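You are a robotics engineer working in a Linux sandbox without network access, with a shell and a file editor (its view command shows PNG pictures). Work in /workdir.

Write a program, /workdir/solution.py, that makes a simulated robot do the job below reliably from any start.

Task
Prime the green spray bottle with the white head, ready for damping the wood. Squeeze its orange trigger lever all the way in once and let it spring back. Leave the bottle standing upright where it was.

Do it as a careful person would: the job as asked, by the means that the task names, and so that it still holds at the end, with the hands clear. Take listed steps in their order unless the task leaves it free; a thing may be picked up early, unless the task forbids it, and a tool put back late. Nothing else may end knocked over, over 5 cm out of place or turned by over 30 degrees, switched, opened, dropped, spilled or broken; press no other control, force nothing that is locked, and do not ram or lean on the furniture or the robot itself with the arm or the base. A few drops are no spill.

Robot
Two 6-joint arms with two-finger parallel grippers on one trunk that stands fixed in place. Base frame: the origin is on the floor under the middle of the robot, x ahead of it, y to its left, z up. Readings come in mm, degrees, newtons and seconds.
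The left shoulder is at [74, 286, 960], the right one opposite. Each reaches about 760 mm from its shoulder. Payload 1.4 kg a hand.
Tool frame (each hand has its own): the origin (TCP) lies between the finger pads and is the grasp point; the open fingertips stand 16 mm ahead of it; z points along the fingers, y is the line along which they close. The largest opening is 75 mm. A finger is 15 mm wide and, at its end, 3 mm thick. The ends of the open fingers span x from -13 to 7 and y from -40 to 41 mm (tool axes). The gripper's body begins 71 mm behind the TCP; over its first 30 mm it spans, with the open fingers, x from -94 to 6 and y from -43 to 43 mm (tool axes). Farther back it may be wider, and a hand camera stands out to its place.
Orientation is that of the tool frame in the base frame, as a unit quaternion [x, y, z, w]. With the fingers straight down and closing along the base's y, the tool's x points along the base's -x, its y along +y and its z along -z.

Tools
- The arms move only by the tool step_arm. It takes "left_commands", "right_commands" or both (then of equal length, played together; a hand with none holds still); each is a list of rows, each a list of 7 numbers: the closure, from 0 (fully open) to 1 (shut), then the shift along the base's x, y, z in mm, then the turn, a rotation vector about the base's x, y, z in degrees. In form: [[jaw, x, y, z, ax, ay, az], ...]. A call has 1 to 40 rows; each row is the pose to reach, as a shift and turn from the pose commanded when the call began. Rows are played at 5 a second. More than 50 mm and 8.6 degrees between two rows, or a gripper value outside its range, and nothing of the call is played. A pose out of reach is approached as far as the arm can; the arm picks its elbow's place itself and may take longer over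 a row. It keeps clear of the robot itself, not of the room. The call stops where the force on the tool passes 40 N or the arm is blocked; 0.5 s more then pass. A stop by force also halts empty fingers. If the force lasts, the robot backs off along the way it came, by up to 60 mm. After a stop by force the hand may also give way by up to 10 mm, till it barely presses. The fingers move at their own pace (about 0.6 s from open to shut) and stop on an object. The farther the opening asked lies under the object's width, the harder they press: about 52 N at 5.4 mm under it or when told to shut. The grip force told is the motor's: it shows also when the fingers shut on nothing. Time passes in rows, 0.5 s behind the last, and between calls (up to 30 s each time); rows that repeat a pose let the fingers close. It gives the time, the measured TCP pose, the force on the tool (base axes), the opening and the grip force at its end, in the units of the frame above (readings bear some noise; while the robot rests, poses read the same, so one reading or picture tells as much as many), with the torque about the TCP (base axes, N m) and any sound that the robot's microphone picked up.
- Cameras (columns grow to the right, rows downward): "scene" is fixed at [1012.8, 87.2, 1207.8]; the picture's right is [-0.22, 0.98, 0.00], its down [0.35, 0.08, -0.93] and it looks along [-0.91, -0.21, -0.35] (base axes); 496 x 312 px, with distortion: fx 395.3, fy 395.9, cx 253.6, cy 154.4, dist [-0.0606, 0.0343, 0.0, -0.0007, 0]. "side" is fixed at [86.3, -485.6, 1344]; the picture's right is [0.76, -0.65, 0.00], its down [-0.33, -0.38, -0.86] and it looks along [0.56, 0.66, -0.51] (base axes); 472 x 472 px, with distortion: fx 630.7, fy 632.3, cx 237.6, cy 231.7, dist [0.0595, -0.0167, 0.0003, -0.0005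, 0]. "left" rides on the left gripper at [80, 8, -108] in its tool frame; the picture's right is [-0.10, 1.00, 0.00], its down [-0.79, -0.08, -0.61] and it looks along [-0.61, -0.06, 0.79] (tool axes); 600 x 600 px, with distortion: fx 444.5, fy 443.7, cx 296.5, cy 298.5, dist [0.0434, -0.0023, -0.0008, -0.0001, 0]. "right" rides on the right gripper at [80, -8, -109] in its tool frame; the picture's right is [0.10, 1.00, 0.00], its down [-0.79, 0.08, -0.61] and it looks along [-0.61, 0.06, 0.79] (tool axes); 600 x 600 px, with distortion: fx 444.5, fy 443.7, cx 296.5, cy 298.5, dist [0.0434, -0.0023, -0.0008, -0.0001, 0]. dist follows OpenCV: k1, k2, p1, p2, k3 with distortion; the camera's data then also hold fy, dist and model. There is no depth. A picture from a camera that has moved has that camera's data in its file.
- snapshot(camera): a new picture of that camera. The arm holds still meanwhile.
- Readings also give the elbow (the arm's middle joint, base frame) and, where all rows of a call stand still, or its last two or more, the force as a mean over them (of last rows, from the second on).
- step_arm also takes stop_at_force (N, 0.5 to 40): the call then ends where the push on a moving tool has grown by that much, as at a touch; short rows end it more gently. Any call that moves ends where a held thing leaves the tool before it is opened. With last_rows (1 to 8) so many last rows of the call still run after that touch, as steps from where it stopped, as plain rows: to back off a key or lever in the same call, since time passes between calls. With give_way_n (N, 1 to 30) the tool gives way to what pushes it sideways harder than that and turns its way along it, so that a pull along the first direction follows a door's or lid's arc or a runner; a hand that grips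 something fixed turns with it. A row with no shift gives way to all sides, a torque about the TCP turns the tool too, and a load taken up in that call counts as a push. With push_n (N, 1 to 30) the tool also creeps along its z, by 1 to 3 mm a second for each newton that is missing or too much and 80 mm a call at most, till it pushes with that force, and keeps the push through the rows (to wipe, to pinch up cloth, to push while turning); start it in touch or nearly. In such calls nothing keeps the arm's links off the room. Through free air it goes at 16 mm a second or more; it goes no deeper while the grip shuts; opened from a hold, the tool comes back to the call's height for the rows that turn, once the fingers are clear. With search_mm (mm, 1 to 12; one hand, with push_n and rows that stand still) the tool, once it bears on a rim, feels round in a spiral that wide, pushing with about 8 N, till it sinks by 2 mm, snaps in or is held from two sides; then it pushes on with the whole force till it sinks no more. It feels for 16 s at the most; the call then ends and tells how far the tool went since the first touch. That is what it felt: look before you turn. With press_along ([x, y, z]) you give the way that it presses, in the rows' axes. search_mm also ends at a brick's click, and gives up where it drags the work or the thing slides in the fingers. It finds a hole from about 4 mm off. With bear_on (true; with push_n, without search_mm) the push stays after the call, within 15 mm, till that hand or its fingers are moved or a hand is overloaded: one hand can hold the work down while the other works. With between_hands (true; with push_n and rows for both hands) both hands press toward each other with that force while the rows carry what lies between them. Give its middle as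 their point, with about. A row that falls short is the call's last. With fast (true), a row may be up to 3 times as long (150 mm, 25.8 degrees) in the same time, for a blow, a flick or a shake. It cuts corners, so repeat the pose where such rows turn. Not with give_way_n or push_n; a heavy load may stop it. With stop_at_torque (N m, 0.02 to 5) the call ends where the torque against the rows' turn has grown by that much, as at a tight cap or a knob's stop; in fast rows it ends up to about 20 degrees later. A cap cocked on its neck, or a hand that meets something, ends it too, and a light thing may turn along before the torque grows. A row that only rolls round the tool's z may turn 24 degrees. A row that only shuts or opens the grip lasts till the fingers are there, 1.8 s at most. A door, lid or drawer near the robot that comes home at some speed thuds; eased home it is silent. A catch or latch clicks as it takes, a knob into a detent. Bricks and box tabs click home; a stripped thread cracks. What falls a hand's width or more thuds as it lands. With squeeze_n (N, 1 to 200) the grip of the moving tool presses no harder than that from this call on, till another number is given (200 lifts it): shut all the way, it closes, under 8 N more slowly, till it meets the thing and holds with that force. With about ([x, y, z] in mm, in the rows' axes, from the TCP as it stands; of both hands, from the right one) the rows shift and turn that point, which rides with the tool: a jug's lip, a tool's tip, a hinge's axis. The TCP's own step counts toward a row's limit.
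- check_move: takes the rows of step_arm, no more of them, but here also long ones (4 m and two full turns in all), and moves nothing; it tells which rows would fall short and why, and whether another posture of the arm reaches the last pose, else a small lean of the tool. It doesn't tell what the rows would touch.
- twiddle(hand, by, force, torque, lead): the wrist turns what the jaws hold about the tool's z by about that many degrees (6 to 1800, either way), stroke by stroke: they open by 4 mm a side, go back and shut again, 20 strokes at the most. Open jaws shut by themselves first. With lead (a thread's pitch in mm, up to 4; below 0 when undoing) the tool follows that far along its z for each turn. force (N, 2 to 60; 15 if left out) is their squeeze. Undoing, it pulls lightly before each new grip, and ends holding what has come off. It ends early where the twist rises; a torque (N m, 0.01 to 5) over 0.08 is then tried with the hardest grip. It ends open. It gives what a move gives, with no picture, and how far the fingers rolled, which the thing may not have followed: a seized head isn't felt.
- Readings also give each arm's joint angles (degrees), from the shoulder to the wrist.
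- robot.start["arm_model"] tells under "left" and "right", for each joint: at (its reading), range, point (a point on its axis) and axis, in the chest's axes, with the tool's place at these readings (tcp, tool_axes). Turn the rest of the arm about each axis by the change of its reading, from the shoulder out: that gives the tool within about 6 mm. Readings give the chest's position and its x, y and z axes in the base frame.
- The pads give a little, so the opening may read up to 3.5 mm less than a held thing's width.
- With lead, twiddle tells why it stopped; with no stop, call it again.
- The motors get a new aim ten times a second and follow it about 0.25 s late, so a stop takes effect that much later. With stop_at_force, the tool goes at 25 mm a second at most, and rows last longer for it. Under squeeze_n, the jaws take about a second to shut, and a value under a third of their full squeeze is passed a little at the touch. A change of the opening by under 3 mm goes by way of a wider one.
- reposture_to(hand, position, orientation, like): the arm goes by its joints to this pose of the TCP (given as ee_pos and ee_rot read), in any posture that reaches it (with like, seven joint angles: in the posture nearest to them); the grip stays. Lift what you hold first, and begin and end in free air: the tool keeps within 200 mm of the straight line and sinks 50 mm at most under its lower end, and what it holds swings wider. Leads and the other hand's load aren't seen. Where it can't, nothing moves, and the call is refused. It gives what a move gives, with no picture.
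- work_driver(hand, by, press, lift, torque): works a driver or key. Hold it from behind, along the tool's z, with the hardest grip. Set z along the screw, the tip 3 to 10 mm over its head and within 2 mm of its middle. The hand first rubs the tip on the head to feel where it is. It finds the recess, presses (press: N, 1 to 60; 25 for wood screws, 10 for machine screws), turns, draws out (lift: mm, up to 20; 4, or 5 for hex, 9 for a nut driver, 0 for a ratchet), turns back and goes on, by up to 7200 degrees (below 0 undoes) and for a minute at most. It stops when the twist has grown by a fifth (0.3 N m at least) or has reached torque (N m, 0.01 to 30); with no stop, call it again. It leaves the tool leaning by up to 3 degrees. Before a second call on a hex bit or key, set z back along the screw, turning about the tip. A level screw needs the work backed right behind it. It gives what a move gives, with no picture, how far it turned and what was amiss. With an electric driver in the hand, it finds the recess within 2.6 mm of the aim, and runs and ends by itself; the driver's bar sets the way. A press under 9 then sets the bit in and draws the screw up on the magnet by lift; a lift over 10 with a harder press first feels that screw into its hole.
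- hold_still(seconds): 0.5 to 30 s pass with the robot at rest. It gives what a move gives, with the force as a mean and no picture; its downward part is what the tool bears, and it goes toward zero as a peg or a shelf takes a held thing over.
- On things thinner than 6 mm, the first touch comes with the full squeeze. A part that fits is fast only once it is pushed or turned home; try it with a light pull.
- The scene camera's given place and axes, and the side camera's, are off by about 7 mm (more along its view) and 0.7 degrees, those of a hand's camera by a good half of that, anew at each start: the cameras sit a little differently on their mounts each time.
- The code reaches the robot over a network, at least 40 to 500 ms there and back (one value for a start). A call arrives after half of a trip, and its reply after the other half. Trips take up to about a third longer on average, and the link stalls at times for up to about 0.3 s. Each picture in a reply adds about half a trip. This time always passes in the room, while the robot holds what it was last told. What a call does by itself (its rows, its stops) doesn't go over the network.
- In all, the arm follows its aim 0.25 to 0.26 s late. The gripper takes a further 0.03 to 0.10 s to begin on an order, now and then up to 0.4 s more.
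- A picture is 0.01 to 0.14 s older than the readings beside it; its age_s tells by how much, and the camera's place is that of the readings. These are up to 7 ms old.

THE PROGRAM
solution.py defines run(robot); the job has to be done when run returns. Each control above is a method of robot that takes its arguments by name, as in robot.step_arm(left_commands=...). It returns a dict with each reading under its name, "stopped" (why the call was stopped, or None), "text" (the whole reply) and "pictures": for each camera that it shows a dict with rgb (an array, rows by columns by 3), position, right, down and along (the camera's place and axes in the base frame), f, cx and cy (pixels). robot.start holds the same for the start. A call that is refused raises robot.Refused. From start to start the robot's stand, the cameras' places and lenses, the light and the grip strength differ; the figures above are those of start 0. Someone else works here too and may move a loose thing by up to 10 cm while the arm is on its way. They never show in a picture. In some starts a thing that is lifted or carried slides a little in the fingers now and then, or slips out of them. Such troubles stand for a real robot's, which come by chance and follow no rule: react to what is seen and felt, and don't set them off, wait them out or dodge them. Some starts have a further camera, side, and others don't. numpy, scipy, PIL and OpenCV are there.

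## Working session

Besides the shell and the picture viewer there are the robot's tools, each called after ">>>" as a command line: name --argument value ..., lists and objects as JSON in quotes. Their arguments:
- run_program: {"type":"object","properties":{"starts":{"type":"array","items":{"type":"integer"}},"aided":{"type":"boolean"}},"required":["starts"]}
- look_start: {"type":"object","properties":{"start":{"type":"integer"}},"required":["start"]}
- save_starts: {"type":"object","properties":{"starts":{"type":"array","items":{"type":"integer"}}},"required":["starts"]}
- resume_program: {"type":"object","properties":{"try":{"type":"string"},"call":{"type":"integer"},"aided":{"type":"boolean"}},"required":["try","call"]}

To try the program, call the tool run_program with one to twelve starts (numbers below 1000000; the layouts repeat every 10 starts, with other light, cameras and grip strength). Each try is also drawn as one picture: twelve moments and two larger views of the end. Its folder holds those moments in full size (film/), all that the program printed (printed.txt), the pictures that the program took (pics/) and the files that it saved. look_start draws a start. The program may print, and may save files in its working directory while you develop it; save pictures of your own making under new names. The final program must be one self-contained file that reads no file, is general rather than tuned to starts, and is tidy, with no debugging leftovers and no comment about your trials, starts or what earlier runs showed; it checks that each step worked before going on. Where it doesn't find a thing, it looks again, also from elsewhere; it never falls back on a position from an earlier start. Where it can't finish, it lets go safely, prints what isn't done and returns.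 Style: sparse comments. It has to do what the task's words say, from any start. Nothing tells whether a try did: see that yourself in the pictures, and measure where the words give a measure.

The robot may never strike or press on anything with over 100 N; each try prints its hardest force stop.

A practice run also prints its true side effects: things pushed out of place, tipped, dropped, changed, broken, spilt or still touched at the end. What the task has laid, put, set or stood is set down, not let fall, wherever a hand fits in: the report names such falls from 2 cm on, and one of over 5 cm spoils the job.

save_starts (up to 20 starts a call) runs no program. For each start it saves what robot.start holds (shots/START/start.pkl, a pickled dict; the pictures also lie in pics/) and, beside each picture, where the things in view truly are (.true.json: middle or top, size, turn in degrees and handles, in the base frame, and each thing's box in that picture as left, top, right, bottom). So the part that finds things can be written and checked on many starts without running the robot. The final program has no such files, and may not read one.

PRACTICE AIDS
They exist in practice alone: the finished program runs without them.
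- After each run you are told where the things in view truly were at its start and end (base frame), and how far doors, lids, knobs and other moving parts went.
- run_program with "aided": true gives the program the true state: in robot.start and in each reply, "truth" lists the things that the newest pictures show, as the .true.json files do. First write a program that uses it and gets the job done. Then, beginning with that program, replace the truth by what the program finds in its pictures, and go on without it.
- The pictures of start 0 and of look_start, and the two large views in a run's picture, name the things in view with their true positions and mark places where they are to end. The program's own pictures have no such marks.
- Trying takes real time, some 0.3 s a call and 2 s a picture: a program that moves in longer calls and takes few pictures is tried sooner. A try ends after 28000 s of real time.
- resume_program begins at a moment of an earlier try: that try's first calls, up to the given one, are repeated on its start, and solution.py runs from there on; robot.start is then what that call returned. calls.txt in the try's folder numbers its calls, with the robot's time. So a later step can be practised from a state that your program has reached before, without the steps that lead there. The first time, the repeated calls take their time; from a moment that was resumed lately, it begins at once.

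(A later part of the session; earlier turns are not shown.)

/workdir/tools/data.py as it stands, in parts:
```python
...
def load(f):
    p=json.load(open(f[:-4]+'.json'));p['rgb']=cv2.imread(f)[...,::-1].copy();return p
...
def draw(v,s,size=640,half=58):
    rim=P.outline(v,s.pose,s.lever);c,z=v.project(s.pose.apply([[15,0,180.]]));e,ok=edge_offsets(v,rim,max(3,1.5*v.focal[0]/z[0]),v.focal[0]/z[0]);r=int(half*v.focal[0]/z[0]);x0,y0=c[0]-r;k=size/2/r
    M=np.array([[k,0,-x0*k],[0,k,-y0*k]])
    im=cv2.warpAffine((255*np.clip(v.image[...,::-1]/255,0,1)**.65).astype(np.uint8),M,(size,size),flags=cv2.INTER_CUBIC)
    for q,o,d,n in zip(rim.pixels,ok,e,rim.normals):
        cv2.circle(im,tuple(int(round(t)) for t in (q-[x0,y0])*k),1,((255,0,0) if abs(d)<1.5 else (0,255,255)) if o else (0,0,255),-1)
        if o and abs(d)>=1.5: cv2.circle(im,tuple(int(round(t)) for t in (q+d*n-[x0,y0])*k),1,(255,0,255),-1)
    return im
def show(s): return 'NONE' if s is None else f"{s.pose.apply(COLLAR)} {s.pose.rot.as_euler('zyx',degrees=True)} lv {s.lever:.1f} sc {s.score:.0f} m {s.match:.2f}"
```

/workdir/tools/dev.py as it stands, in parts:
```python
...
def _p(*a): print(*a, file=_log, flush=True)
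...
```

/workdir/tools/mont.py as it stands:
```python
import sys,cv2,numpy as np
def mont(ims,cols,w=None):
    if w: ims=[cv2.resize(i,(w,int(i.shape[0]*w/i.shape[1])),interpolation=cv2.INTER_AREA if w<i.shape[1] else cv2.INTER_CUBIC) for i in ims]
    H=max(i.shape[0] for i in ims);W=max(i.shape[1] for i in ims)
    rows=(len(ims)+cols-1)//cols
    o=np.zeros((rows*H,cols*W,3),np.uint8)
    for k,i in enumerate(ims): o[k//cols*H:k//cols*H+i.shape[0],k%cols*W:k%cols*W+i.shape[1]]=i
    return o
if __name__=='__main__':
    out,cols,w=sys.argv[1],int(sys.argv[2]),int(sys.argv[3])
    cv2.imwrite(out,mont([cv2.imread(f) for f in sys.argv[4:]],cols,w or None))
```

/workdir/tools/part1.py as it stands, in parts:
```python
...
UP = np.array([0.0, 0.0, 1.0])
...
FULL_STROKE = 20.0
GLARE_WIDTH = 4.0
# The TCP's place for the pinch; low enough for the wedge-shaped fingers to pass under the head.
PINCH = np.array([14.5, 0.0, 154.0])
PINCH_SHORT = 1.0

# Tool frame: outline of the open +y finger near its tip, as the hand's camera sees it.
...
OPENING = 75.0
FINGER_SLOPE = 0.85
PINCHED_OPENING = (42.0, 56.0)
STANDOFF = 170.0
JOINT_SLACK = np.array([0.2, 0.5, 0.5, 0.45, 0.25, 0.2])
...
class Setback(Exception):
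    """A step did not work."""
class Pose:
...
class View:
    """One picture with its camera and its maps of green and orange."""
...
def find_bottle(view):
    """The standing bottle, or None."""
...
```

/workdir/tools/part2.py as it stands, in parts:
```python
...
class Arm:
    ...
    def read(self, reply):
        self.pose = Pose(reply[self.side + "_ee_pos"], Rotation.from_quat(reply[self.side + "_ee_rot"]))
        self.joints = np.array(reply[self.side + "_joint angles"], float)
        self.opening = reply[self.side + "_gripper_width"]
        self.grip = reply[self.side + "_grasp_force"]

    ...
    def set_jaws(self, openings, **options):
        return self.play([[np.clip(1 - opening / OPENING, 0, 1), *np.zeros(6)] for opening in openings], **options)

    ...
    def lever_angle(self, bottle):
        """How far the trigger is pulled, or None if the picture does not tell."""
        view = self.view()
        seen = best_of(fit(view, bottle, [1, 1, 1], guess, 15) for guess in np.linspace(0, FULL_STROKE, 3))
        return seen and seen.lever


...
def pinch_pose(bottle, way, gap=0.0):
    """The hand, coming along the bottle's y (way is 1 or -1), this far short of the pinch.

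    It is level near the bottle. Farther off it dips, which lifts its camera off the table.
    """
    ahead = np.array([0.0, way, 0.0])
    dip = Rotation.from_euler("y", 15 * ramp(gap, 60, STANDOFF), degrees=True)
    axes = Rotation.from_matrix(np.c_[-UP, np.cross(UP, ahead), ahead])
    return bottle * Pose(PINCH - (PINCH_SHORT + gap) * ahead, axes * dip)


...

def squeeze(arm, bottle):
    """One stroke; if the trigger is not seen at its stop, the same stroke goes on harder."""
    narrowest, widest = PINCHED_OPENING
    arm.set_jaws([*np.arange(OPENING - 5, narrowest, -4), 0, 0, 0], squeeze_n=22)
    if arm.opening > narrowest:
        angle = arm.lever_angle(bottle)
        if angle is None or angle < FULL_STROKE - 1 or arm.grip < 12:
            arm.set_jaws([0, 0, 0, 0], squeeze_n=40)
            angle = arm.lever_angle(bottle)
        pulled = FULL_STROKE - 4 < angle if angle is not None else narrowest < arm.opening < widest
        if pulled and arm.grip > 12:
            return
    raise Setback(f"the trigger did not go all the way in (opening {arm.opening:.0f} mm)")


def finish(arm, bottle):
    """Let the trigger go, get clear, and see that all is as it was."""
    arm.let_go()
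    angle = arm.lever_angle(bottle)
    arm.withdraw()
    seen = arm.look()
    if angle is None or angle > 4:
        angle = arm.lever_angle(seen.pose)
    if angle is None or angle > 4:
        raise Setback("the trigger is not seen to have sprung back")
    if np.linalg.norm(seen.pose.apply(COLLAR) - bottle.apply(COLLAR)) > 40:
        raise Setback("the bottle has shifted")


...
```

View /tmp/m.png

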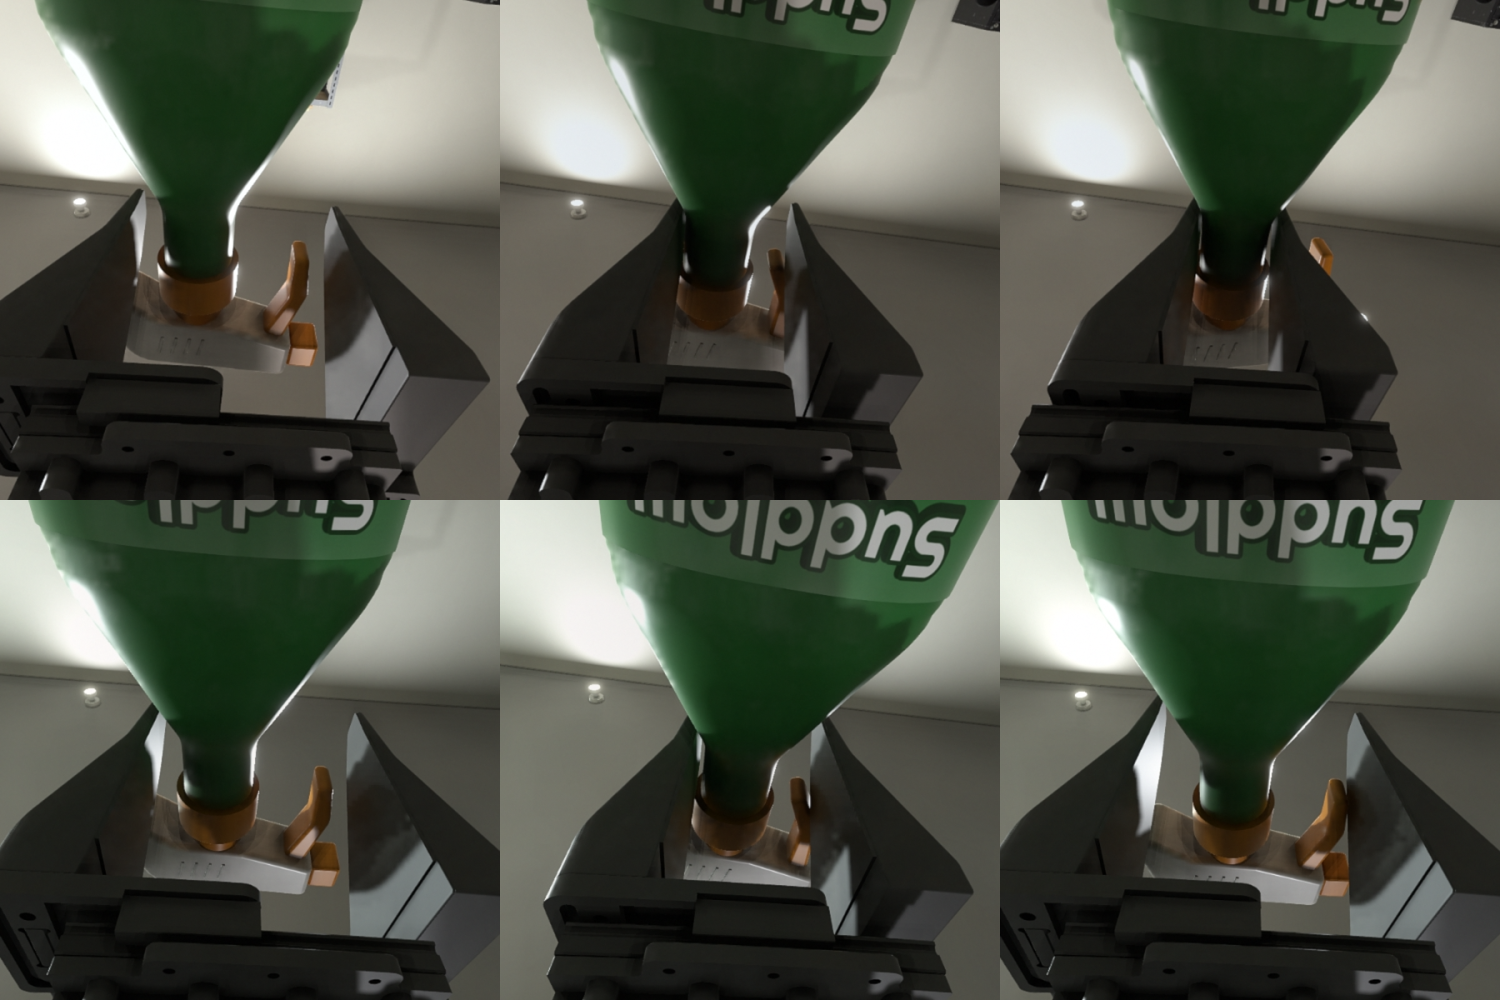

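View /workdir/runs/011_start3/film.png

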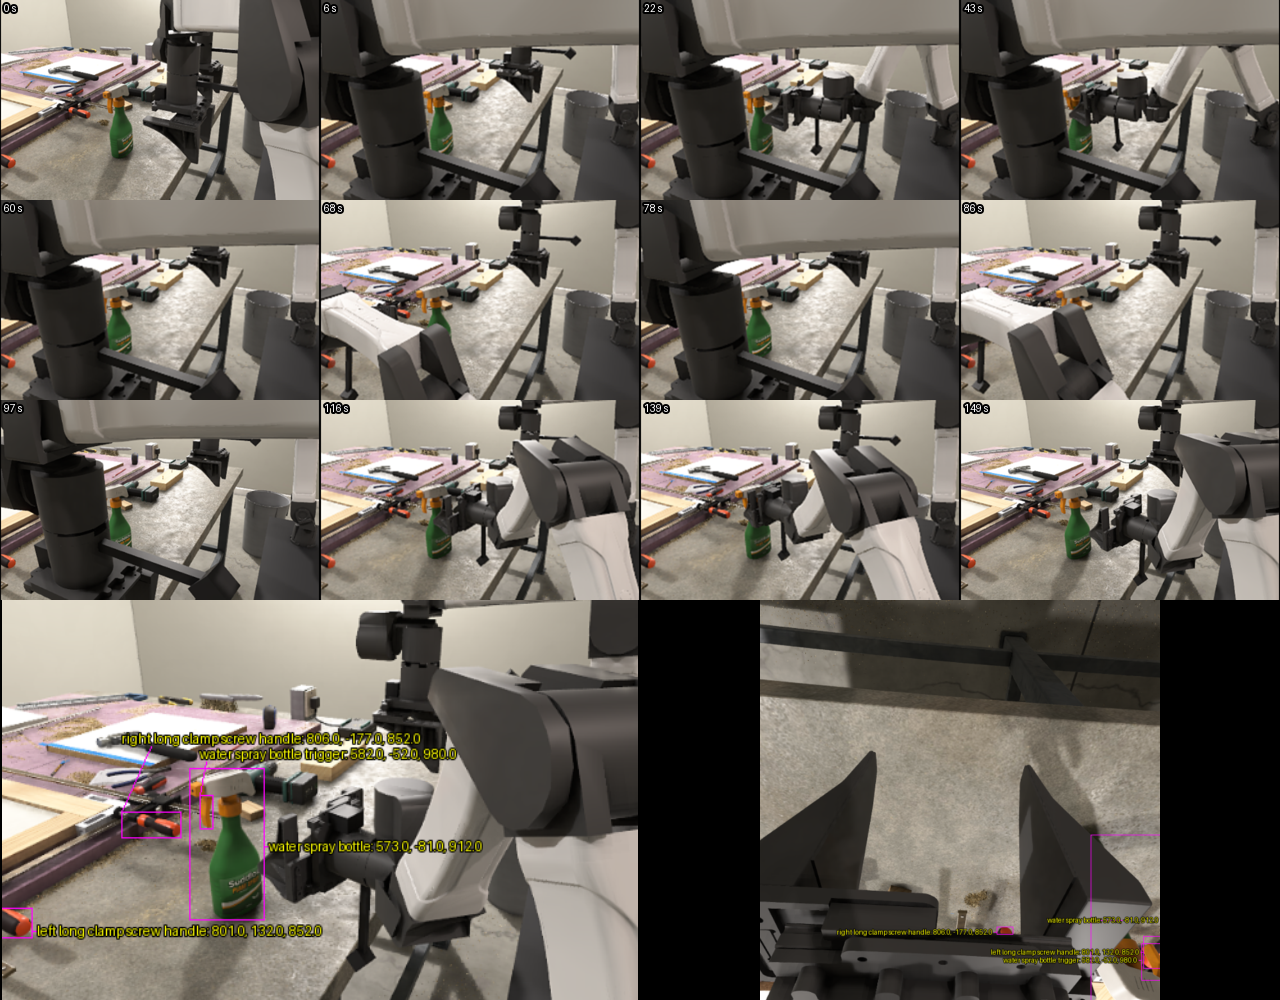

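```bash
cd /workdir && cat tools/data.py; cat tools/t_find.py; ls runs/011_start3/pics/*scene.png runs/011_start3/pics/*side.png runs/011_start7/pics/*scene.png
```

```text
import sys,pickle,json,glob,re;sys.path.insert(0,'.');sys.path.insert(0,'tools')
import part1 as P
from part1 import *
from mont import mont
np.set_printoptions(precision=1,suppress=True,linewidth=200)
def load(f):
    p=json.load(open(f[:-4]+'.json'));p['rgb']=cv2.imread(f)[...,::-1].copy();return p
NOM={'right':Pose([80,-8,-109],Rotation.from_matrix(np.array([[.102,.995,0],[-.787,.08,-.61],[-.609,.059,.791]]).T)),
     'left':Pose([80,8,-109],Rotation.from_matrix(np.array([[-.102,.995,0],[-.787,-.08,-.61],[-.609,-.059,.791]]).T))}
def views(run,side='right'):
    fs=sorted(glob.glob(f'{run}/pics/*_{side}.png'));ps=[load(f) for f in fs]
    try: op=json.load(open(run+'/openings.json'));op=[o for s,o in op if s==side]
    except IOError:
        op=[75]*(len(ps)-1)
        if '008_' in run: op[-4:-2]=[51,51]
    if len(ps)<2: return []
    m=calibrate_mount([View(ps[1]),View(ps[0])],NOM[side]);out=[]
    for p,o in zip(ps[1:],op):
        tool=camera_pose(p)*NOM[side].inverse();out.append(View(p,tool*m,tool,o))
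    return out
def draw(v,s,size=640,half=58):
    rim=P.outline(v,s.pose,s.lever);c,z=v.project(s.pose.apply([[15,0,180.]]));e,ok=edge_offsets(v,rim,max(3,1.5*v.focal[0]/z[0]),v.focal[0]/z[0]);r=int(half*v.focal[0]/z[0]);x0,y0=c[0]-r;k=size/2/r
    M=np.array([[k,0,-x0*k],[0,k,-y0*k]])
    im=cv2.warpAffine((255*np.clip(v.image[...,::-1]/255,0,1)**.65).astype(np.uint8),M,(size,size),flags=cv2.INTER_CUBIC)
    for q,o,d,n in zip(rim.pixels,ok,e,rim.normals):
        cv2.circle(im,tuple(int(round(t)) for t in (q-[x0,y0])*k),1,((255,0,0) if abs(d)<1.5 else (0,255,255)) if o else (0,0,255),-1)
        if o and abs(d)>=1.5: cv2.circle(im,tuple(int(round(t)) for t in (q+d*n-[x0,y0])*k),1,(255,0,255),-1)
    return im
def show(s): return 'NONE' if s is None else f"{s.pose.apply(COLLAR)} {s.pose.rot.as_euler('zyx',degrees=True)} lv {s.lever:.1f} sc {s.score:.0f} m {s.match:.2f}"
import sys,pickle,json,time,glob;sys.path.insert(0,'.');sys.path.insert(0,'tools')
from solution import *
np.set_printoptions(precision=1,suppress=True,linewidth=200)
def show(s,t0): return 'NONE' if s is None else f"{s.pose.apply(COLLAR)-t0} {s.pose.rot.as_euler('zyx',degrees=True)} sc {s.score} m {s.match:.2f}"
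d0=pickle.load(open('shots/0/start.pkl','rb'))
if __name__=='__main__':
  for name,c,r in pickle.load(open('runs/002_start0/log.pkl','rb')):
    tool=camera_pose(r['pictures'][c])*(camera_pose(d0['pictures'][c]).inverse()*Pose(d0[c+'_ee_pos'],Rotation.from_quat(d0[c+'_ee_rot']))) if c in('left','right') else None
    t=time.time();v=View(r['pictures'][c],tool=tool);s=find_bottle(v);print(name,c,show(s,[565,-101,976]),round(time.time()-t,1))

  for i in sorted(int(x.split('/')[1]) for x in glob.glob('shots/*')):
    d=pickle.load(open(f'shots/{i}/start.pkl','rb'))
    t0=np.array([x for x in json.load(open(f'shots/{i}/pics/000_scene.true.json'))['things'] if x['name']=='water spray bottle'][0]['centre'])+[0,-9,64]
    for c in('scene','side'):
        if c in d['pictures']:
            t=time.time();s=find_bottle(View(d['pictures'][c]));print(i,c,show(s,t0),round(time.time()-t,1))
runs/011_start3/pics/000_scene.png
runs/011_start3/pics/000_side.png
runs/011_start3/pics/001_scene.png
runs/011_start3/pics/029_scene.png
runs/011_start3/pics/036_scene.png
runs/011_start3/pics/043_scene.png
runs/011_start3/pics/044_side.png
runs/011_start7/pics/000_scene.png
runs/011_start7/pics/001_scene.png
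runs/011_start7/pics/025_scene.png
runs/011_start7/pics/048_scene.png
runs/011_start7/pics/073_scene.png
```

```bash
cd /workdir && export OMP_NUM_THREADS=1 OPENBLAS_NUM_THREADS=1 && cat > tools/t_fix.py <<'E'
import sys;sys.path.insert(0,'tools')
from data import *
ims=[]
for f in sys.argv[1:]:
    v=View(load(f));s=find_bottle(v);print(f,show(s))
    if s: ims.append(draw(v,s,450,110))
cv2.imwrite('/tmp/m.png',mont(ims,4))
E
python tools/t_fix.py runs/011_start3/pics/*scene.png runs/011_start3/pics/*side.png runs/011_start7/pics/*scene.png
```

```text
runs/011_start3/pics/000_scene.png [ 571.  -103.5  982.6] [89.8 -0.1 -0.1] lv -0.0 sc 152 m 0.88
runs/011_start3/pics/001_scene.png [ 571.  -103.6  982.5] [89.8 -0.1 -0.1] lv -0.0 sc 152 m 0.88
runs/011_start3/pics/029_scene.png [ 603.4 -133.6  967.4] [-4.   0.5 -0.6] lv -0.0 sc 94 m 0.50
runs/011_start3/pics/036_scene.png [ 586.1 -109.9  976.8] [ 0.2 -0.  -0.2] lv 0.0 sc 94 m 0.54
runs/011_start3/pics/043_scene.png NONE
runs/011_start3/pics/000_side.png [ 571.3 -100.8  977.5] [90.1  0.2  0.5] lv -0.0 sc 260 m 0.84
runs/011_start3/pics/044_side.png [576.1 -93.5 977.2] [75.   0.3  0.4] lv -0.0 sc 298 m 0.93
runs/011_start7/pics/000_scene.png [669.5 -53.  975.3] [89.1  0.1  0.2] lv -0.0 sc 160 m 0.82
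runs/011_start7/pics/001_scene.png [669.7 -52.6 975.7] [89.   0.1  0.2] lv -0.0 sc 161 m 0.82
runs/011_start7/pics/025_scene.png [671.9 -47.6 974.5] [76.6 -0.4  0.2] lv 0.0 sc 160 m 0.81
runs/011_start7/pics/048_scene.png [676.2 -45.1 967.9] [61.5  0.1  0.4] lv 0.0 sc 161 m 0.71
runs/011_start7/pics/073_scene.png [685.1 -36.7 972.8] [48.7  0.1  0.5] lv 0.0 sc 172 m 0.82
```

View /tmp/m.png

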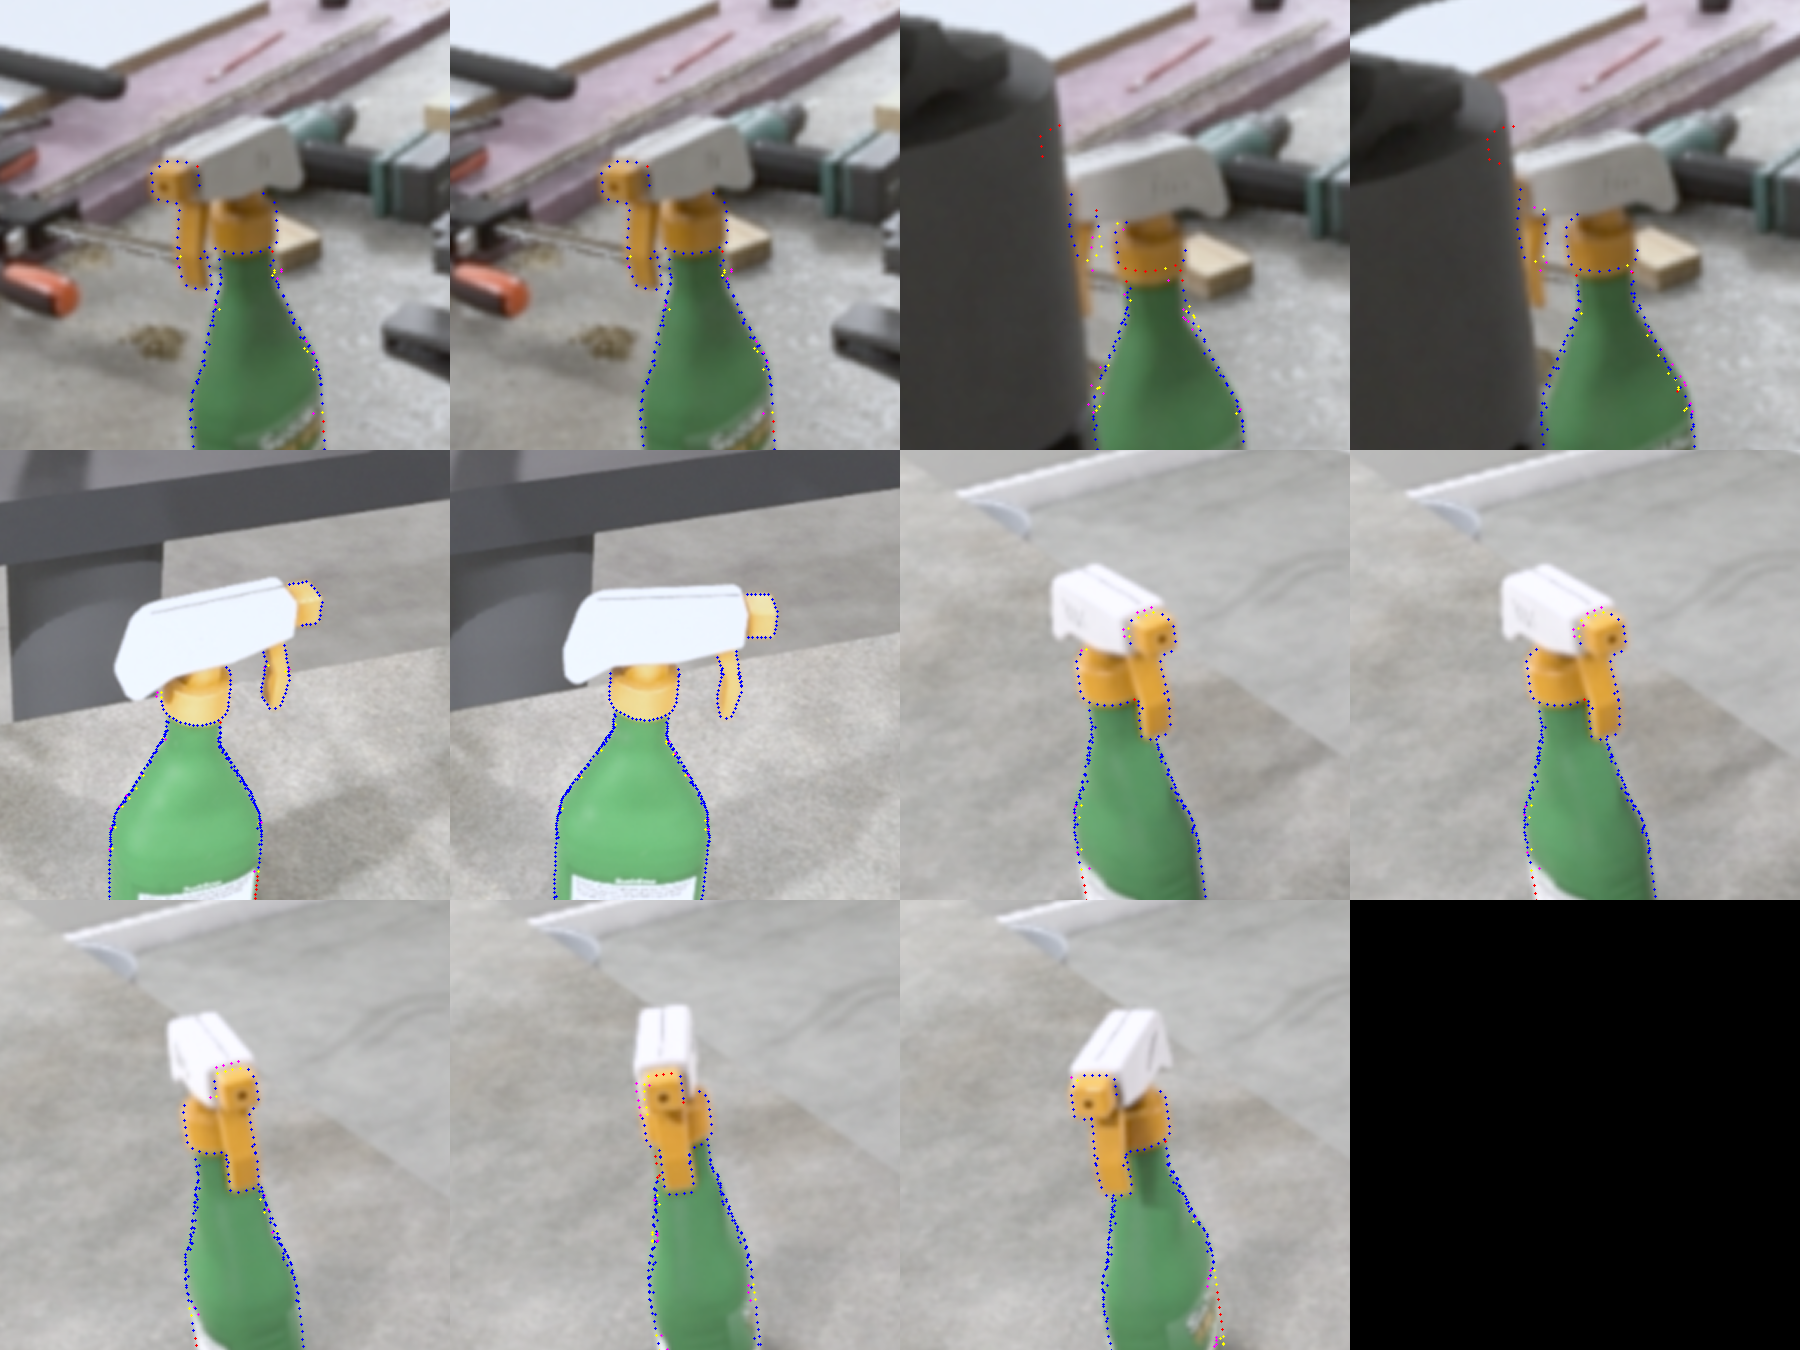

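```bash
cd /workdir && export OMP_NUM_THREADS=1 OPENBLAS_NUM_THREADS=1 && cp tools/part1.py tools/part1_v1.py && cp tools/part2.py tools/part2_v1.py && python - <<'E'
p=open('tools/part1.py').read()
p=p.replace('''# The TCP's place for the pinch; low enough for the wedge-shaped fingers to pass under the head.
PINCH = np.array([14.5, 0.0, 154.0])
PINCH_SHORT = 1.0
''','''# The fingers are wedges. One must pass under the head's tail, the other reach above the trigger's
# knee, below which it would slide off; a little roll of the hand makes room for both.
PINCH = np.array([17.0, 0.0, 155.0])
PINCH_ROLL = 7.0
PINCH_SHORT = 1.0
''')
p=p.replace('''PINCHED_OPENING = (42.0, 56.0)
''','''SQUEEZE_STAGES = [(47, 22), (43, 30), (39, 40)]  # opening asked, force allowed
WIDEST_PINCH = 56.0
''')
open('tools/part1.py','w').write(p)
p=open('tools/part2.py').read()
p=p.replace('''    axes = Rotation.from_matrix(np.c_[-UP, np.cross(UP, ahead), ahead])
    return bottle * Pose(PINCH - (PINCH_SHORT + gap) * ahead, axes * dip)''','''    roll = Rotation.from_euler("y", -PINCH_ROLL, degrees=True)
    axes = Rotation.from_matrix(np.c_[-UP, np.cross(UP, ahead), ahead])
    return bottle * Pose(PINCH - (PINCH_SHORT + gap) * ahead, roll * axes * dip)''')
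a=p.index('def squeeze(');b=p.index('def finish(')
p=p[:a]+'''def squeeze(arm, bottle):
    """One stroke, carried on by stages until the trigger is both seen and felt at its stop."""
    asked, seen = OPENING, False
    for opening, force in SQUEEZE_STAGES:
        arm.set_jaws([*np.arange(asked - 4, opening, -4), *[opening] * 4], squeeze_n=force)
        asked = opening
        angle = arm.lever_angle(bottle)
        seen = seen or angle is not None and angle > FULL_STROKE - 1
        felt = arm.grip > 12 and arm.opening < WIDEST_PINCH
        if seen and felt:
            return
    if not (seen or felt and (angle is None or angle > FULL_STROKE - 4)):
        raise Setback(f"the trigger did not go all the way in (opening {arm.opening:.0f} mm)")


'''+p[b:]
open('tools/part2.py','w').write(p)
E
cat > /tmp/probe.py <<'E'
_run = run
def run(robot):
    for rows in ([[0, 100, 100, -30, 0, -80, 0]], [[0, 100, 100, -30, 0, -80, 0], [0, 900, 100, -30, 0, -80, 0]], [[0, 100, 100, -30, 0, -80, 0], [0, 100, 100, -30, 170, 0, 0]]):
        r = robot.check_move(right_commands=rows); _p({k: v for k, v in r.items() if k != 'pictures'})
    _run(robot)
E
(cat tools/part1.py tools/part2.py tools/dev.py /tmp/probe.py; echo 'PINCH[2] -= 5') > solution.py; python tools/t_find.py 2>&1 | tail -n 42
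```

```text
half right [ 11.8  -4.8 -26.8] [91.1  3.3 -0.4] sc 155.5 m 0.69 2.2
l2 left NONE 6.6
0 scene [9.  6.6 4.5] [90.5  0.3  0.6] sc 228.5 m 0.89 2.0
0 side [-15.7  -2.2   2.3] [90.1 -0.2  0.4] sc 242.0 m 0.88 2.6
1 scene [ 0.6 -3.1 -6.5] [90.2 -0.2  0.3] sc 193.0 m 0.84 2.6
1 side [-4.   4.4  1.8] [89.9 -0.2  0. ] sc 222.0 m 0.86 2.4
2 scene [-5.8 -0.8 -0. ] [89.1 -0.  -0. ] sc 207.0 m 0.88 2.0
2 side [  1.7 -11.1   5.7] [89.7  0.3 -0.1] sc 228.0 m 0.88 2.5
3 scene [ 6.  -2.5  6.6] [89.8 -0.1 -0.1] sc 151.5 m 0.88 2.3
3 side [6.3 0.2 1.5] [90.1  0.2  0.5] sc 260.5 m 0.84 2.2
4 scene [ 5.3 -1.9 -1.7] [90.4  0.4  0.1] sc 199.5 m 0.86 2.0
4 side [-1.2 20.9  4. ] [91.4 -0.   0.1] sc 143.0 m 0.78 2.5
5 scene [13.7  3.4  4. ] [91.   0.4  0.2] sc 239.5 m 0.92 2.2
5 side [-0.8 12.2  3.2] [89.3 -0.2  0.2] sc 251.5 m 0.86 2.3
6 scene [ 1.2 -4.5  2.1] [90.7  0.1  0.3] sc 228.0 m 0.90 2.2
6 side [-5.6 -4.8  2.4] [89.3 -0.2  0.4] sc 240.0 m 0.88 2.8
7 scene [ 4.5 -2.  -0.7] [89.1  0.1  0.2] sc 159.5 m 0.82 2.0
7 side [ 5.7 -0.9 -5.9] [89.8 -0.4  0.3] sc 208.5 m 0.85 2.7
8 scene [ 1.6  4.9 -2.5] [89.3 -0.  -0. ] sc 165.5 m 0.85 1.9
8 side [ 3.4  2.9 -6.4] [89.9  0.2  0. ] sc 259.5 m 0.89 2.4
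9 scene [ 3.9 -8.8 -2.1] [88.3  0.2 -0.1] sc 184.5 m 0.89 2.1
9 side [-7.3 -3.7 -6.7] [89.9 -0.3 -0. ] sc 199.5 m 0.87 2.7
10 scene [ 7.7 -3.6  3.9] [90.6  0.4 -0.1] sc 186.5 m 0.86 2.2
10 side [ -6.5 -10.5   1.7] [89.4 -0.   0.1] sc 225.0 m 0.79 2.4
11 scene [-1.6 10.   5.3] [89.2  0.2  0.2] sc 227.5 m 0.88 1.8
11 side [-1.4  1.8 -2.8] [89.6 -0.3  0.2] sc 233.5 m 0.88 2.3
12 scene [-15.7 -12.8   3.6] [90.2 -0.   0.1] sc 142.0 m 0.86 1.9
12 side [-0.8 -0.3  5.5] [91.2  0.7 -0.2] sc 296.0 m 0.86 2.1
13 scene [ -1.5   5.5 -10.2] [91.8  0.1  0.6] sc 197.0 m 0.89 2.0
13 side [ 1364.3 -1660.4 -1015.5] [106.  -0.   0.] sc 14.0 m 0.46 2.2
14 scene [-9.2  6.2  3.2] [90.2  0.2 -0.5] sc 246.0 m 0.94 3.1
14 side [-14.9  -9.6   9.3] [89.5 -0.4  0.3] sc 219.5 m 0.88 2.5
15 scene [12.8  4.   9.9] [89.6  0.  -0.2] sc 167.5 m 0.83 2.1
15 side [ 9.1  1.1 -0.6] [90.8 -0.   0.3] sc 202.5 m 0.87 2.5
16 scene [-0.2 -8.7  3.9] [89.   0.4  0.3] sc 187.0 m 0.86 2.2
16 side [0.4 8.2 0. ] [90.4 -0.1  0. ] sc 230.0 m 0.85 2.5
17 scene [-3.5  6.   1.4] [88.1 -0.1 -0.3] sc 169.5 m 0.83 2.2
17 side [-4.5 -4.4  7. ] [89.8 -0.4  0.2] sc 208.5 m 0.84 2.2
18 scene [11.8  0.5  9.8] [89.4  0.3 -1.2] sc 199.5 m 0.87 1.9
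18 side [-5.3  0.2  3.6] [89.2 -0.2  0.5] sc 221.5 m 0.87 2.1
19 scene [-3.  -9.5  0.1] [90.2 -0.4 -0.3] sc 206.5 m 0.89 2.2
19 side [ 3.8 -0.6  8.3] [90.1  0.1  0.4] sc 211.0 m 0.87 2.3
```

>>> run_program --starts '[7,12,3]'

```text
start 7: the program ran to its end; ended at 57 s after 25 calls; force stops 0; side effects: none; picture: runs/012_start7/film.png
truly, at the start (base frame, mm): water spray bottle trigger middle [665.0, -11.0, 980.0], turned to -0.0 degrees (shut 0.0, open 20.0); water spray bottle middle [665.0, -42.0, 912.0], turned -90.0 degrees
truly, at the end (base frame, mm): water spray bottle trigger middle [672.0, -6.0, 980.0], turned to -0.0 degrees (shut 0.0, open 20.0); water spray bottle middle [669.0, -36.0, 912.0], turned -97.0 degrees; right long clamp screw handle middle [906.0, -127.0, 852.0], turned to -0.0 degrees (shut -3024.0, open 1080.0); left long clamp screw handle middle [901.0, 182.0, 852.0], turned to 0.0 degrees (shut -3888.0, open 216.0); pine scrap middle [840.0, -330.0, 809.0], turned -20.0 degrees
truly, parts that move: water spray bottle trigger turns from 0 (shut) to 20 (open) degrees: -0 at the start, -0 to 20 on the way, -0 at the end; right long clamp screw handle turns from -3024 (shut) to 1080 (open) degrees: -0 at the start, -0 to -0 on the way, -0 at the end; left long clamp screw handle turns from -3888 (shut) to 216 (open) degrees: 0 at the start, 0 to 0 on the way, 0 at the end; right long clamp clutch tab turns from 0 (shut) to 9 (open) degrees: -0 at the start, -0 to -0 on the way, -0 at the end; right long clamp sliding jaw slides from 68 (shut) to 1000 (open) mm: 871.4 at the start, 871.4 to 871.4 on the way, 871.4 at the end; left long clamp clutch tab turns from 0 (shut) to 9 (open) degrees: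 -0 at the start, -0 to -0 on the way, -0 at the end; left long clamp sliding jaw slides from 68 (shut) to 1000 (open) mm: 876.5 at the start, 876.5 to 876.5 on the way, 876.5 at the end; left long clamp swivel pad slides from -27 (shut) to 2 (open) mm: 0 at the start, 0 to 0 on the way, 0 at the end
Done: the trigger went all the way in once and sprang back; the bottle stands.

start 12: the program ran to its end; ended at 53 s after 27 calls; force stops 0; side effects: none; picture: runs/012_start12/film.png
truly, at the start (base frame, mm): water spray bottle trigger middle [565.0, -11.0, 980.0], turned to -0.0 degrees (shut 0.0, open 20.0); water spray bottle middle [565.0, -42.0, 912.0], turned -90.0 degrees
truly, at the end (base frame, mm): water spray bottle trigger middle [553.0, 3.0, 980.0], turned to -0.0 degrees (shut 0.0, open 20.0); water spray bottle middle [559.0, -28.0, 912.0], turned -79.0 degrees; right long clamp screw handle middle [806.0, -127.0, 852.0], turned to -0.0 degrees (shut -3024.0, open 1080.0); left long clamp screw handle middle [801.0, 182.0, 852.0], turned to 0.0 degrees (shut -3888.0, open 216.0); right long clamp clutch tab middle [850.0, -177.0, 853.0], turned to -0.0 degrees (shut 0.0, open 9.0)
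truly, parts that move: water spray bottle trigger turns from 0 (shut) to 20 (open) degrees: -0 at the start, -0 to 20 on the way, -0 at the end; right long clamp screw handle turns from -3024 (shut) to 1080 (open) degrees: -0 at the start, -0 to -0 on the way, -0 at the end; right long clamp clutch tab turns from 0 (shut) to 9 (open) degrees: -0 at the start, -0 to -0 on the way, -0 at the end; left long clamp screw handle turns from -3888 (shut) to 216 (open) degrees: 0 at the start, 0 to 0 on the way, 0 at the end; right long clamp sliding jaw slides from 68 (shut) to 1000 (open) mm: 871.4 at the start, 871.4 to 871.4 on the way, 871.4 at the end; right long clamp swivel pad slides from -21 (shut) to 8 (open) mm: -0 at the start, -0 to -0 on the way, -0 at the end; left long clamp sliding jaw slides from 68 (shut) to 1000 (open) mm: 876.5 at the start, 876.5 to 876.5 on the way, 876.5 at the end; left long clamp swivel pad slides from -27 (shut) to 2 (open) mm: 0 at the start, 0 to 0 on the way, 0 at the end
Done: the trigger went all the way in once and sprang back; the bottle stands.

start 3: the program ran to its end; ended at 56 s after 23 calls; force stops 0; side effects: none; picture: runs/012_start3/film.png
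truly, at the start (base frame, mm): water spray bottle trigger middle [565.0, -61.0, 980.0], turned to -0.0 degrees (shut 0.0, open 20.0); water spray bottle middle [565.0, -92.0, 912.0], turned -90.0 degrees
truly, at the end (base frame, mm): water spray bottle trigger middle [572.0, -59.0, 980.0], turned to -0.0 degrees (shut 0.0, open 20.0); water spray bottle middle [569.0, -89.0, 912.0], turned -96.0 degrees; left long clamp screw handle middle [801.0, 132.0, 852.0], turned to 0.0 degrees (shut -3888.0, open 216.0)
truly, parts that move: water spray bottle trigger turns from 0 (shut) to 20 (open) degrees: -0 at the start, -0 to 20 on the way, -0 at the end; right long clamp screw handle turns from -3024 (shut) to 1080 (open) degrees: -0 at the start, -0 to -0 on the way, -0 at the end; left long clamp screw handle turns from -3888 (shut) to 216 (open) degrees: 0 at the start, 0 to 0 on the way, 0 at the end; right long clamp clutch tab turns from 0 (shut) to 9 (open) degrees: -0 at the start, -0 to -0 on the way, -0 at the end; right long clamp sliding jaw slides from 68 (shut) to 1000 (open) mm: 871.4 at the start, 871.4 to 871.4 on the way, 871.4 at the end; right long clamp swivel pad slides from -21 (shut) to 8 (open) mm: -0 at the start, -0 to -0 on the way, -0 at the end; near cross clamp sliding jaw slides from 68 (shut) to 1000 (open) mm: 458.2 at the start, 458.2 to 458.2 on the way, 458.2 at the end
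Done: the trigger went all the way in once and sprang back; the bottle stands.
```

```bash
cd /workdir && head -n 3 runs/012_start7/log.txt | cut -c1-1500; for s in 7 12 3; do echo == $s; tail -n 12 runs/012_start$s/log.txt; done; f=(); for s in 7 12 3; do f+=($(ls runs/012_start$s/pics/*_right.png | tail -n 5 | head -n 4)); done; python tools/mont.py /tmp/m.png 4 450 ${f[@]}
```

```text
{'stopped': None, 'text': 'every row is in reach', 'every row is in reach': ''}
{'stopped': None, 'text': 'right hand would fall short: row 2 (row 2: the arm would meet the other arm; short by 775.0 mm and 0.0 degrees; no clear posture reaches the last pose from here)', 'right hand would fall short': 'row 2 (row 2: the arm would meet the other arm; short by 775.0 mm and 0.0 degrees; no clear posture reaches the last pose from here)'}
{'stopped': None, 'text': 'right hand would fall short: row 2 (row 2: joint 4 at its end (1 is at the shoulder); short by 2.0 mm and 89.0 degrees; no clear posture reaches the last pose from here)', 'right hand would fall short': 'row 2 (row 2: joint 4 at its end (1 is at the shoulder); short by 2.0 mm and 89.0 degrees; no clear posture reaches the last pose from here)'}
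== 7
   move right [637.7 -30.8 962.3] err [-0.1  0.5  0.8] [-0.  -0.1 -0.3] [ 32.5  44.7   0.   93.6 -48.5 123.   11.7]
look gap 16.2 up 1.6 side 0.4 edge -12.2 askew [-0.5 -0.2  0.8] match 0.78 [654.4 -50.6 985. ] [88.6 -5.   5.2]
   move right [652.3 -31.3 962.1] err [ 0.3  0.2 -0.1] [-0.1 -0.   0.1] [ 31.5  47.    0.   89.4 -46.5 122.   11.7]
look gap 1.2 up 1.8 side 0.2 edge 0.7 askew [-0.5 -0.2  0.7] match 0.76 [654.1 -50.5 984.7] [88.8 -4.6  5.1]
   jaws [654.9 -39.2 961.1] 47.6 9.9 None
lever 20.1
   jaws [655.  -40.1 960.6] 44.8 13.3 None
lever 9.9
   jaws [653.2 -31.2 959. ] 75.1 0.1 None
lever 0.5
   move right [522.5 -30.7 957.6] err [-0.7  0.6 -2.9] [ 0.1  0.  -0.2] [ 41.4  29.7   0.  121.5 -60.2 131.6  11.7]
look gap 133.3 up -3.6 side -20.3 edge -116.9 askew [-1.5  0.7  5.4] match 0.81 [656.1 -44.3 989.7] [84.4 -2.7  5.4]
== 12
   move right [563.  -31.1 932.3] err [-0.9  1.3 -0.4] [ 0.2 -0.1 -0. ] [ 39.3  40.6   0.  111.2 -62.7 133.    4.9]
look gap 11.9 up -1.0 side 0.3 edge -11.1 askew [ 0.5 -0.7 -1.1] match 0.68 [575.2 -48.2 959.8] [87.4  1.6 -1.9]
   move right [576.5 -31.9 932.1] err [ 0.4  0.1 -0.2] [-0.2  0.  -0.1] [ 38.2  42.1   0.  108.1 -61.  131.9   4.8]
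look gap -1.2 up -2.0 side -0.3 edge -1.0 askew [ 0.3 -0.6 -1.8] match 0.68 [575.8 -47.9 960.7] [88.1  2.2 -1.9]
   jaws [580.3 -45.  931.6] 48.5 10.3 None
lever 20.0
   jaws [581.1 -46.5 931.8] 44.8 12.7 None
lever None
   jaws [578.  -31.3 929.1] 74.9 0.1 None
lever 0.6
   move right [445.8 -23.2 927.3] err [-2.4  0.9 -1.7] [ 0.3  0.  -0.3] [ 52.2  30.6   0.  132.2 -72.9 145.7   5. ]
look gap 120.1 up -3.2 side 11.0 edge -105.2 askew [-0.  -0.  -9.8] match 0.65 [569.1 -37.1 956.1] [96.3 -3.6 -1.6]
== 3
   move right [526.9 -83.  952.4] err [-0.9 -1.3 -0.7] [-0.   0.1  0. ] [ 35.7  27.1   0.  128.5 -65.5 127.2   7.3]
look gap 34.0 up 0.1 side -1.1 edge -28.8 askew [0.1 0.1 0.3] match 0.76 [ 561.4 -100.   978.4] [88.2 -4.2 -0.1]
   move right [543.3 -80.9 954.3] err [0.4 1.5 1.8] [ 0.  -0.1 -0. ] [ 34.5  29.    0.  124.6 -63.6 126.1   7.3]
look gap 18.1 up 1.9 side 1.5 edge -13.5 askew [0.2 0.  0.4] match 0.70 [561.7 -99.8 978.2] [88.1 -3.9 -0.1]
   move right [559.3 -82.5 953.9] err [ 0.2  0.4 -0.2] [ 0.   0.  -0.2] [ 33.   31.    0.  121.2 -62.2 124.6   7.2]
look gap 1.8 up 2.2 side 0.3 edge 0.7 askew [ 0.3  0.  -0.3] match 0.69 [561.7 -99.6 977.7] [88.6 -3.2 -0.2]
   jaws [561.1 -89.2 952.7] 51.3 16.2 None
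lever 20.7
   jaws [560.3 -83.2 950.6] 74.7 0.1 None
lever 0.7
   move right [429.6 -79.2 953.5] err [-0.7  1.1  1.6] [ 0.6 -0.2 -0.3] [ 47.2  16.2   0.  146.  -71.7 138.8   7.6]
look gap 134.8 up 2.4 side -4.8 edge -112.2 askew [-0.2  0.4  0.4] match 0.81 [564.9 -96.3 977.6] [87.9 -3.2  0.4]
```

View /tmp/m.png

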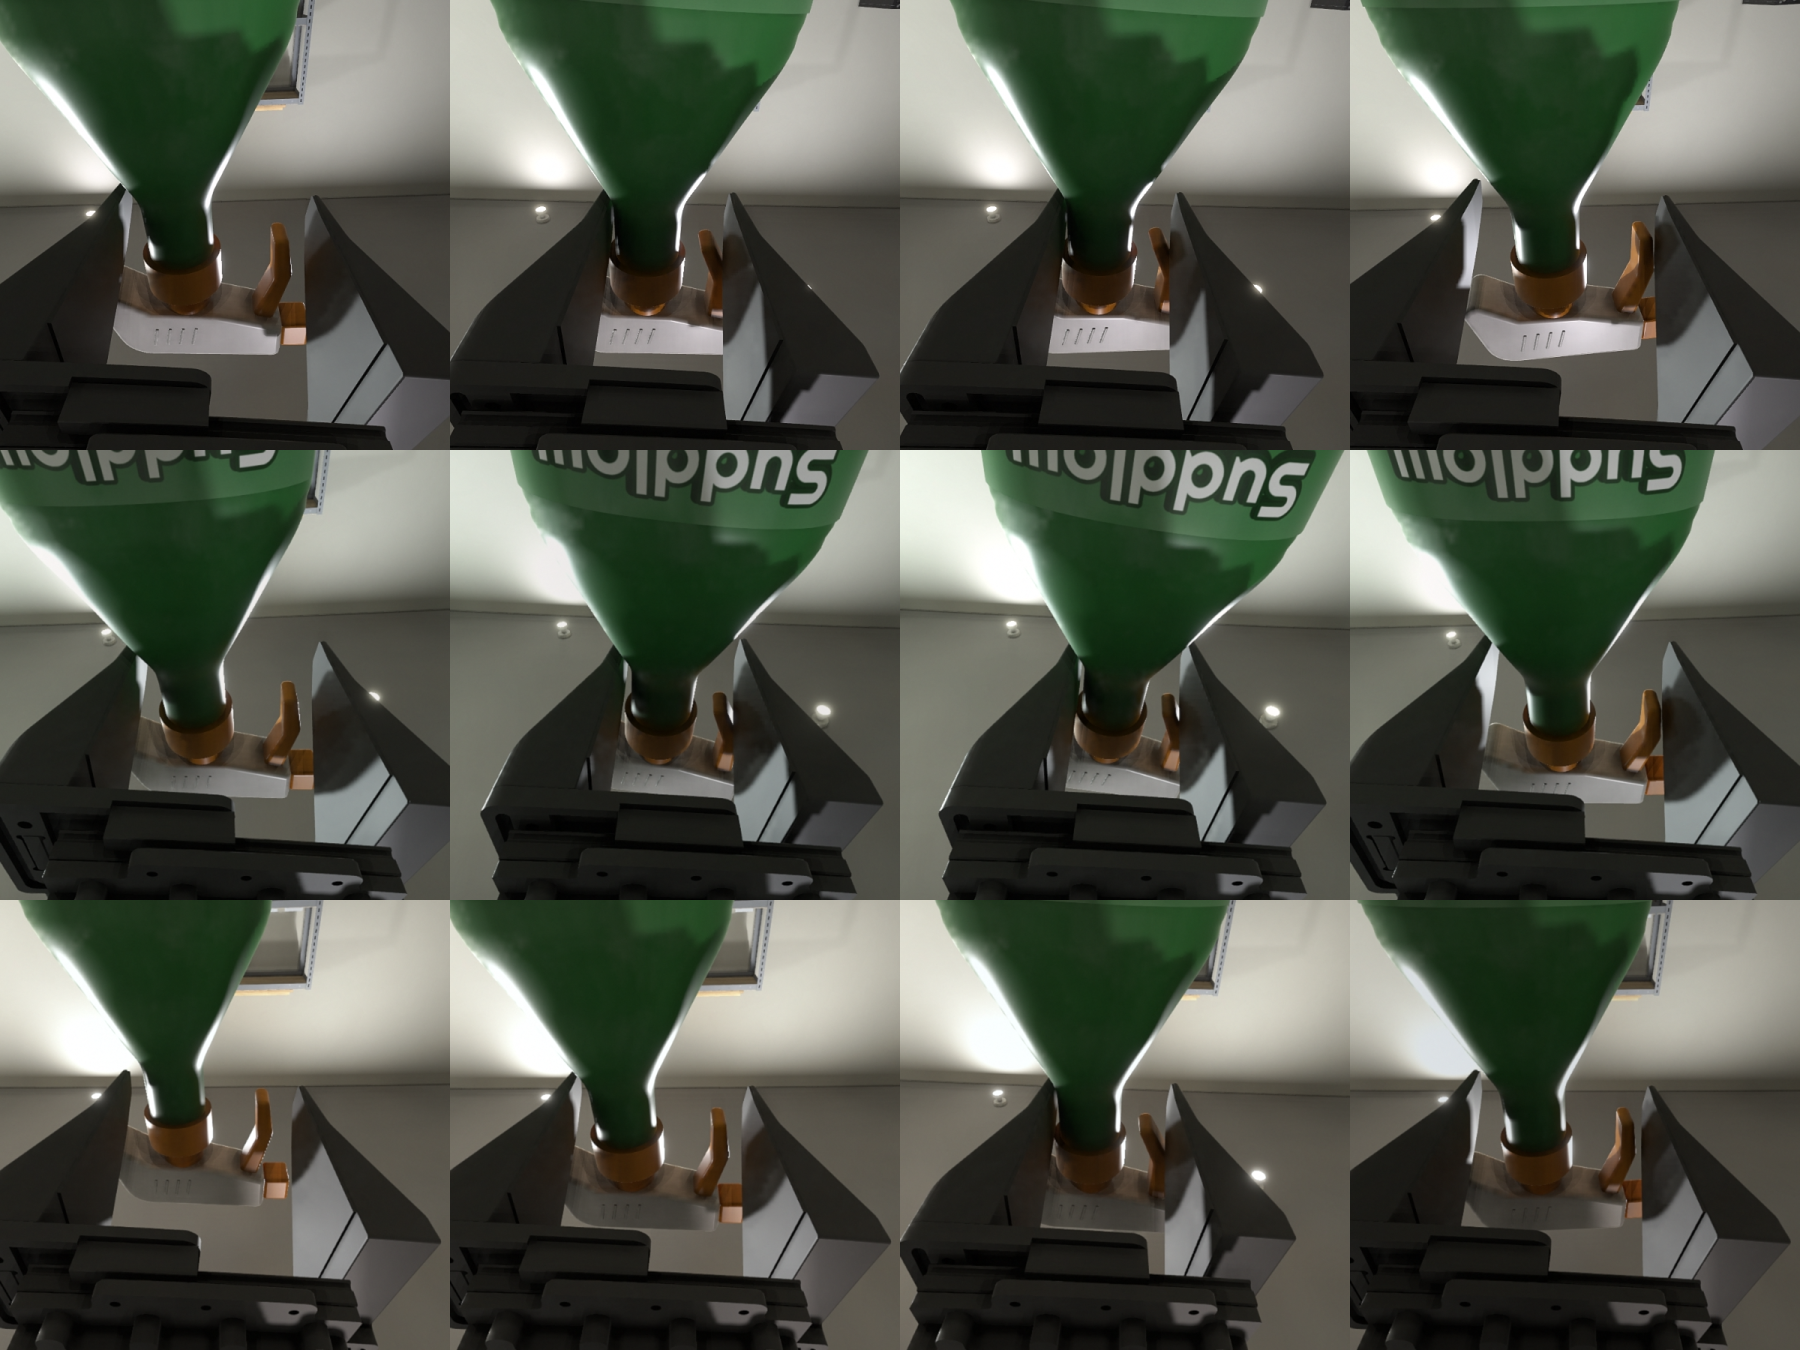

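```bash
cd /workdir && (cat tools/part1.py tools/part2.py tools/dev.py; echo 'PINCH[2] += 8; PINCH[0] -= 1') > solution.py
```

```text
(no output)
```

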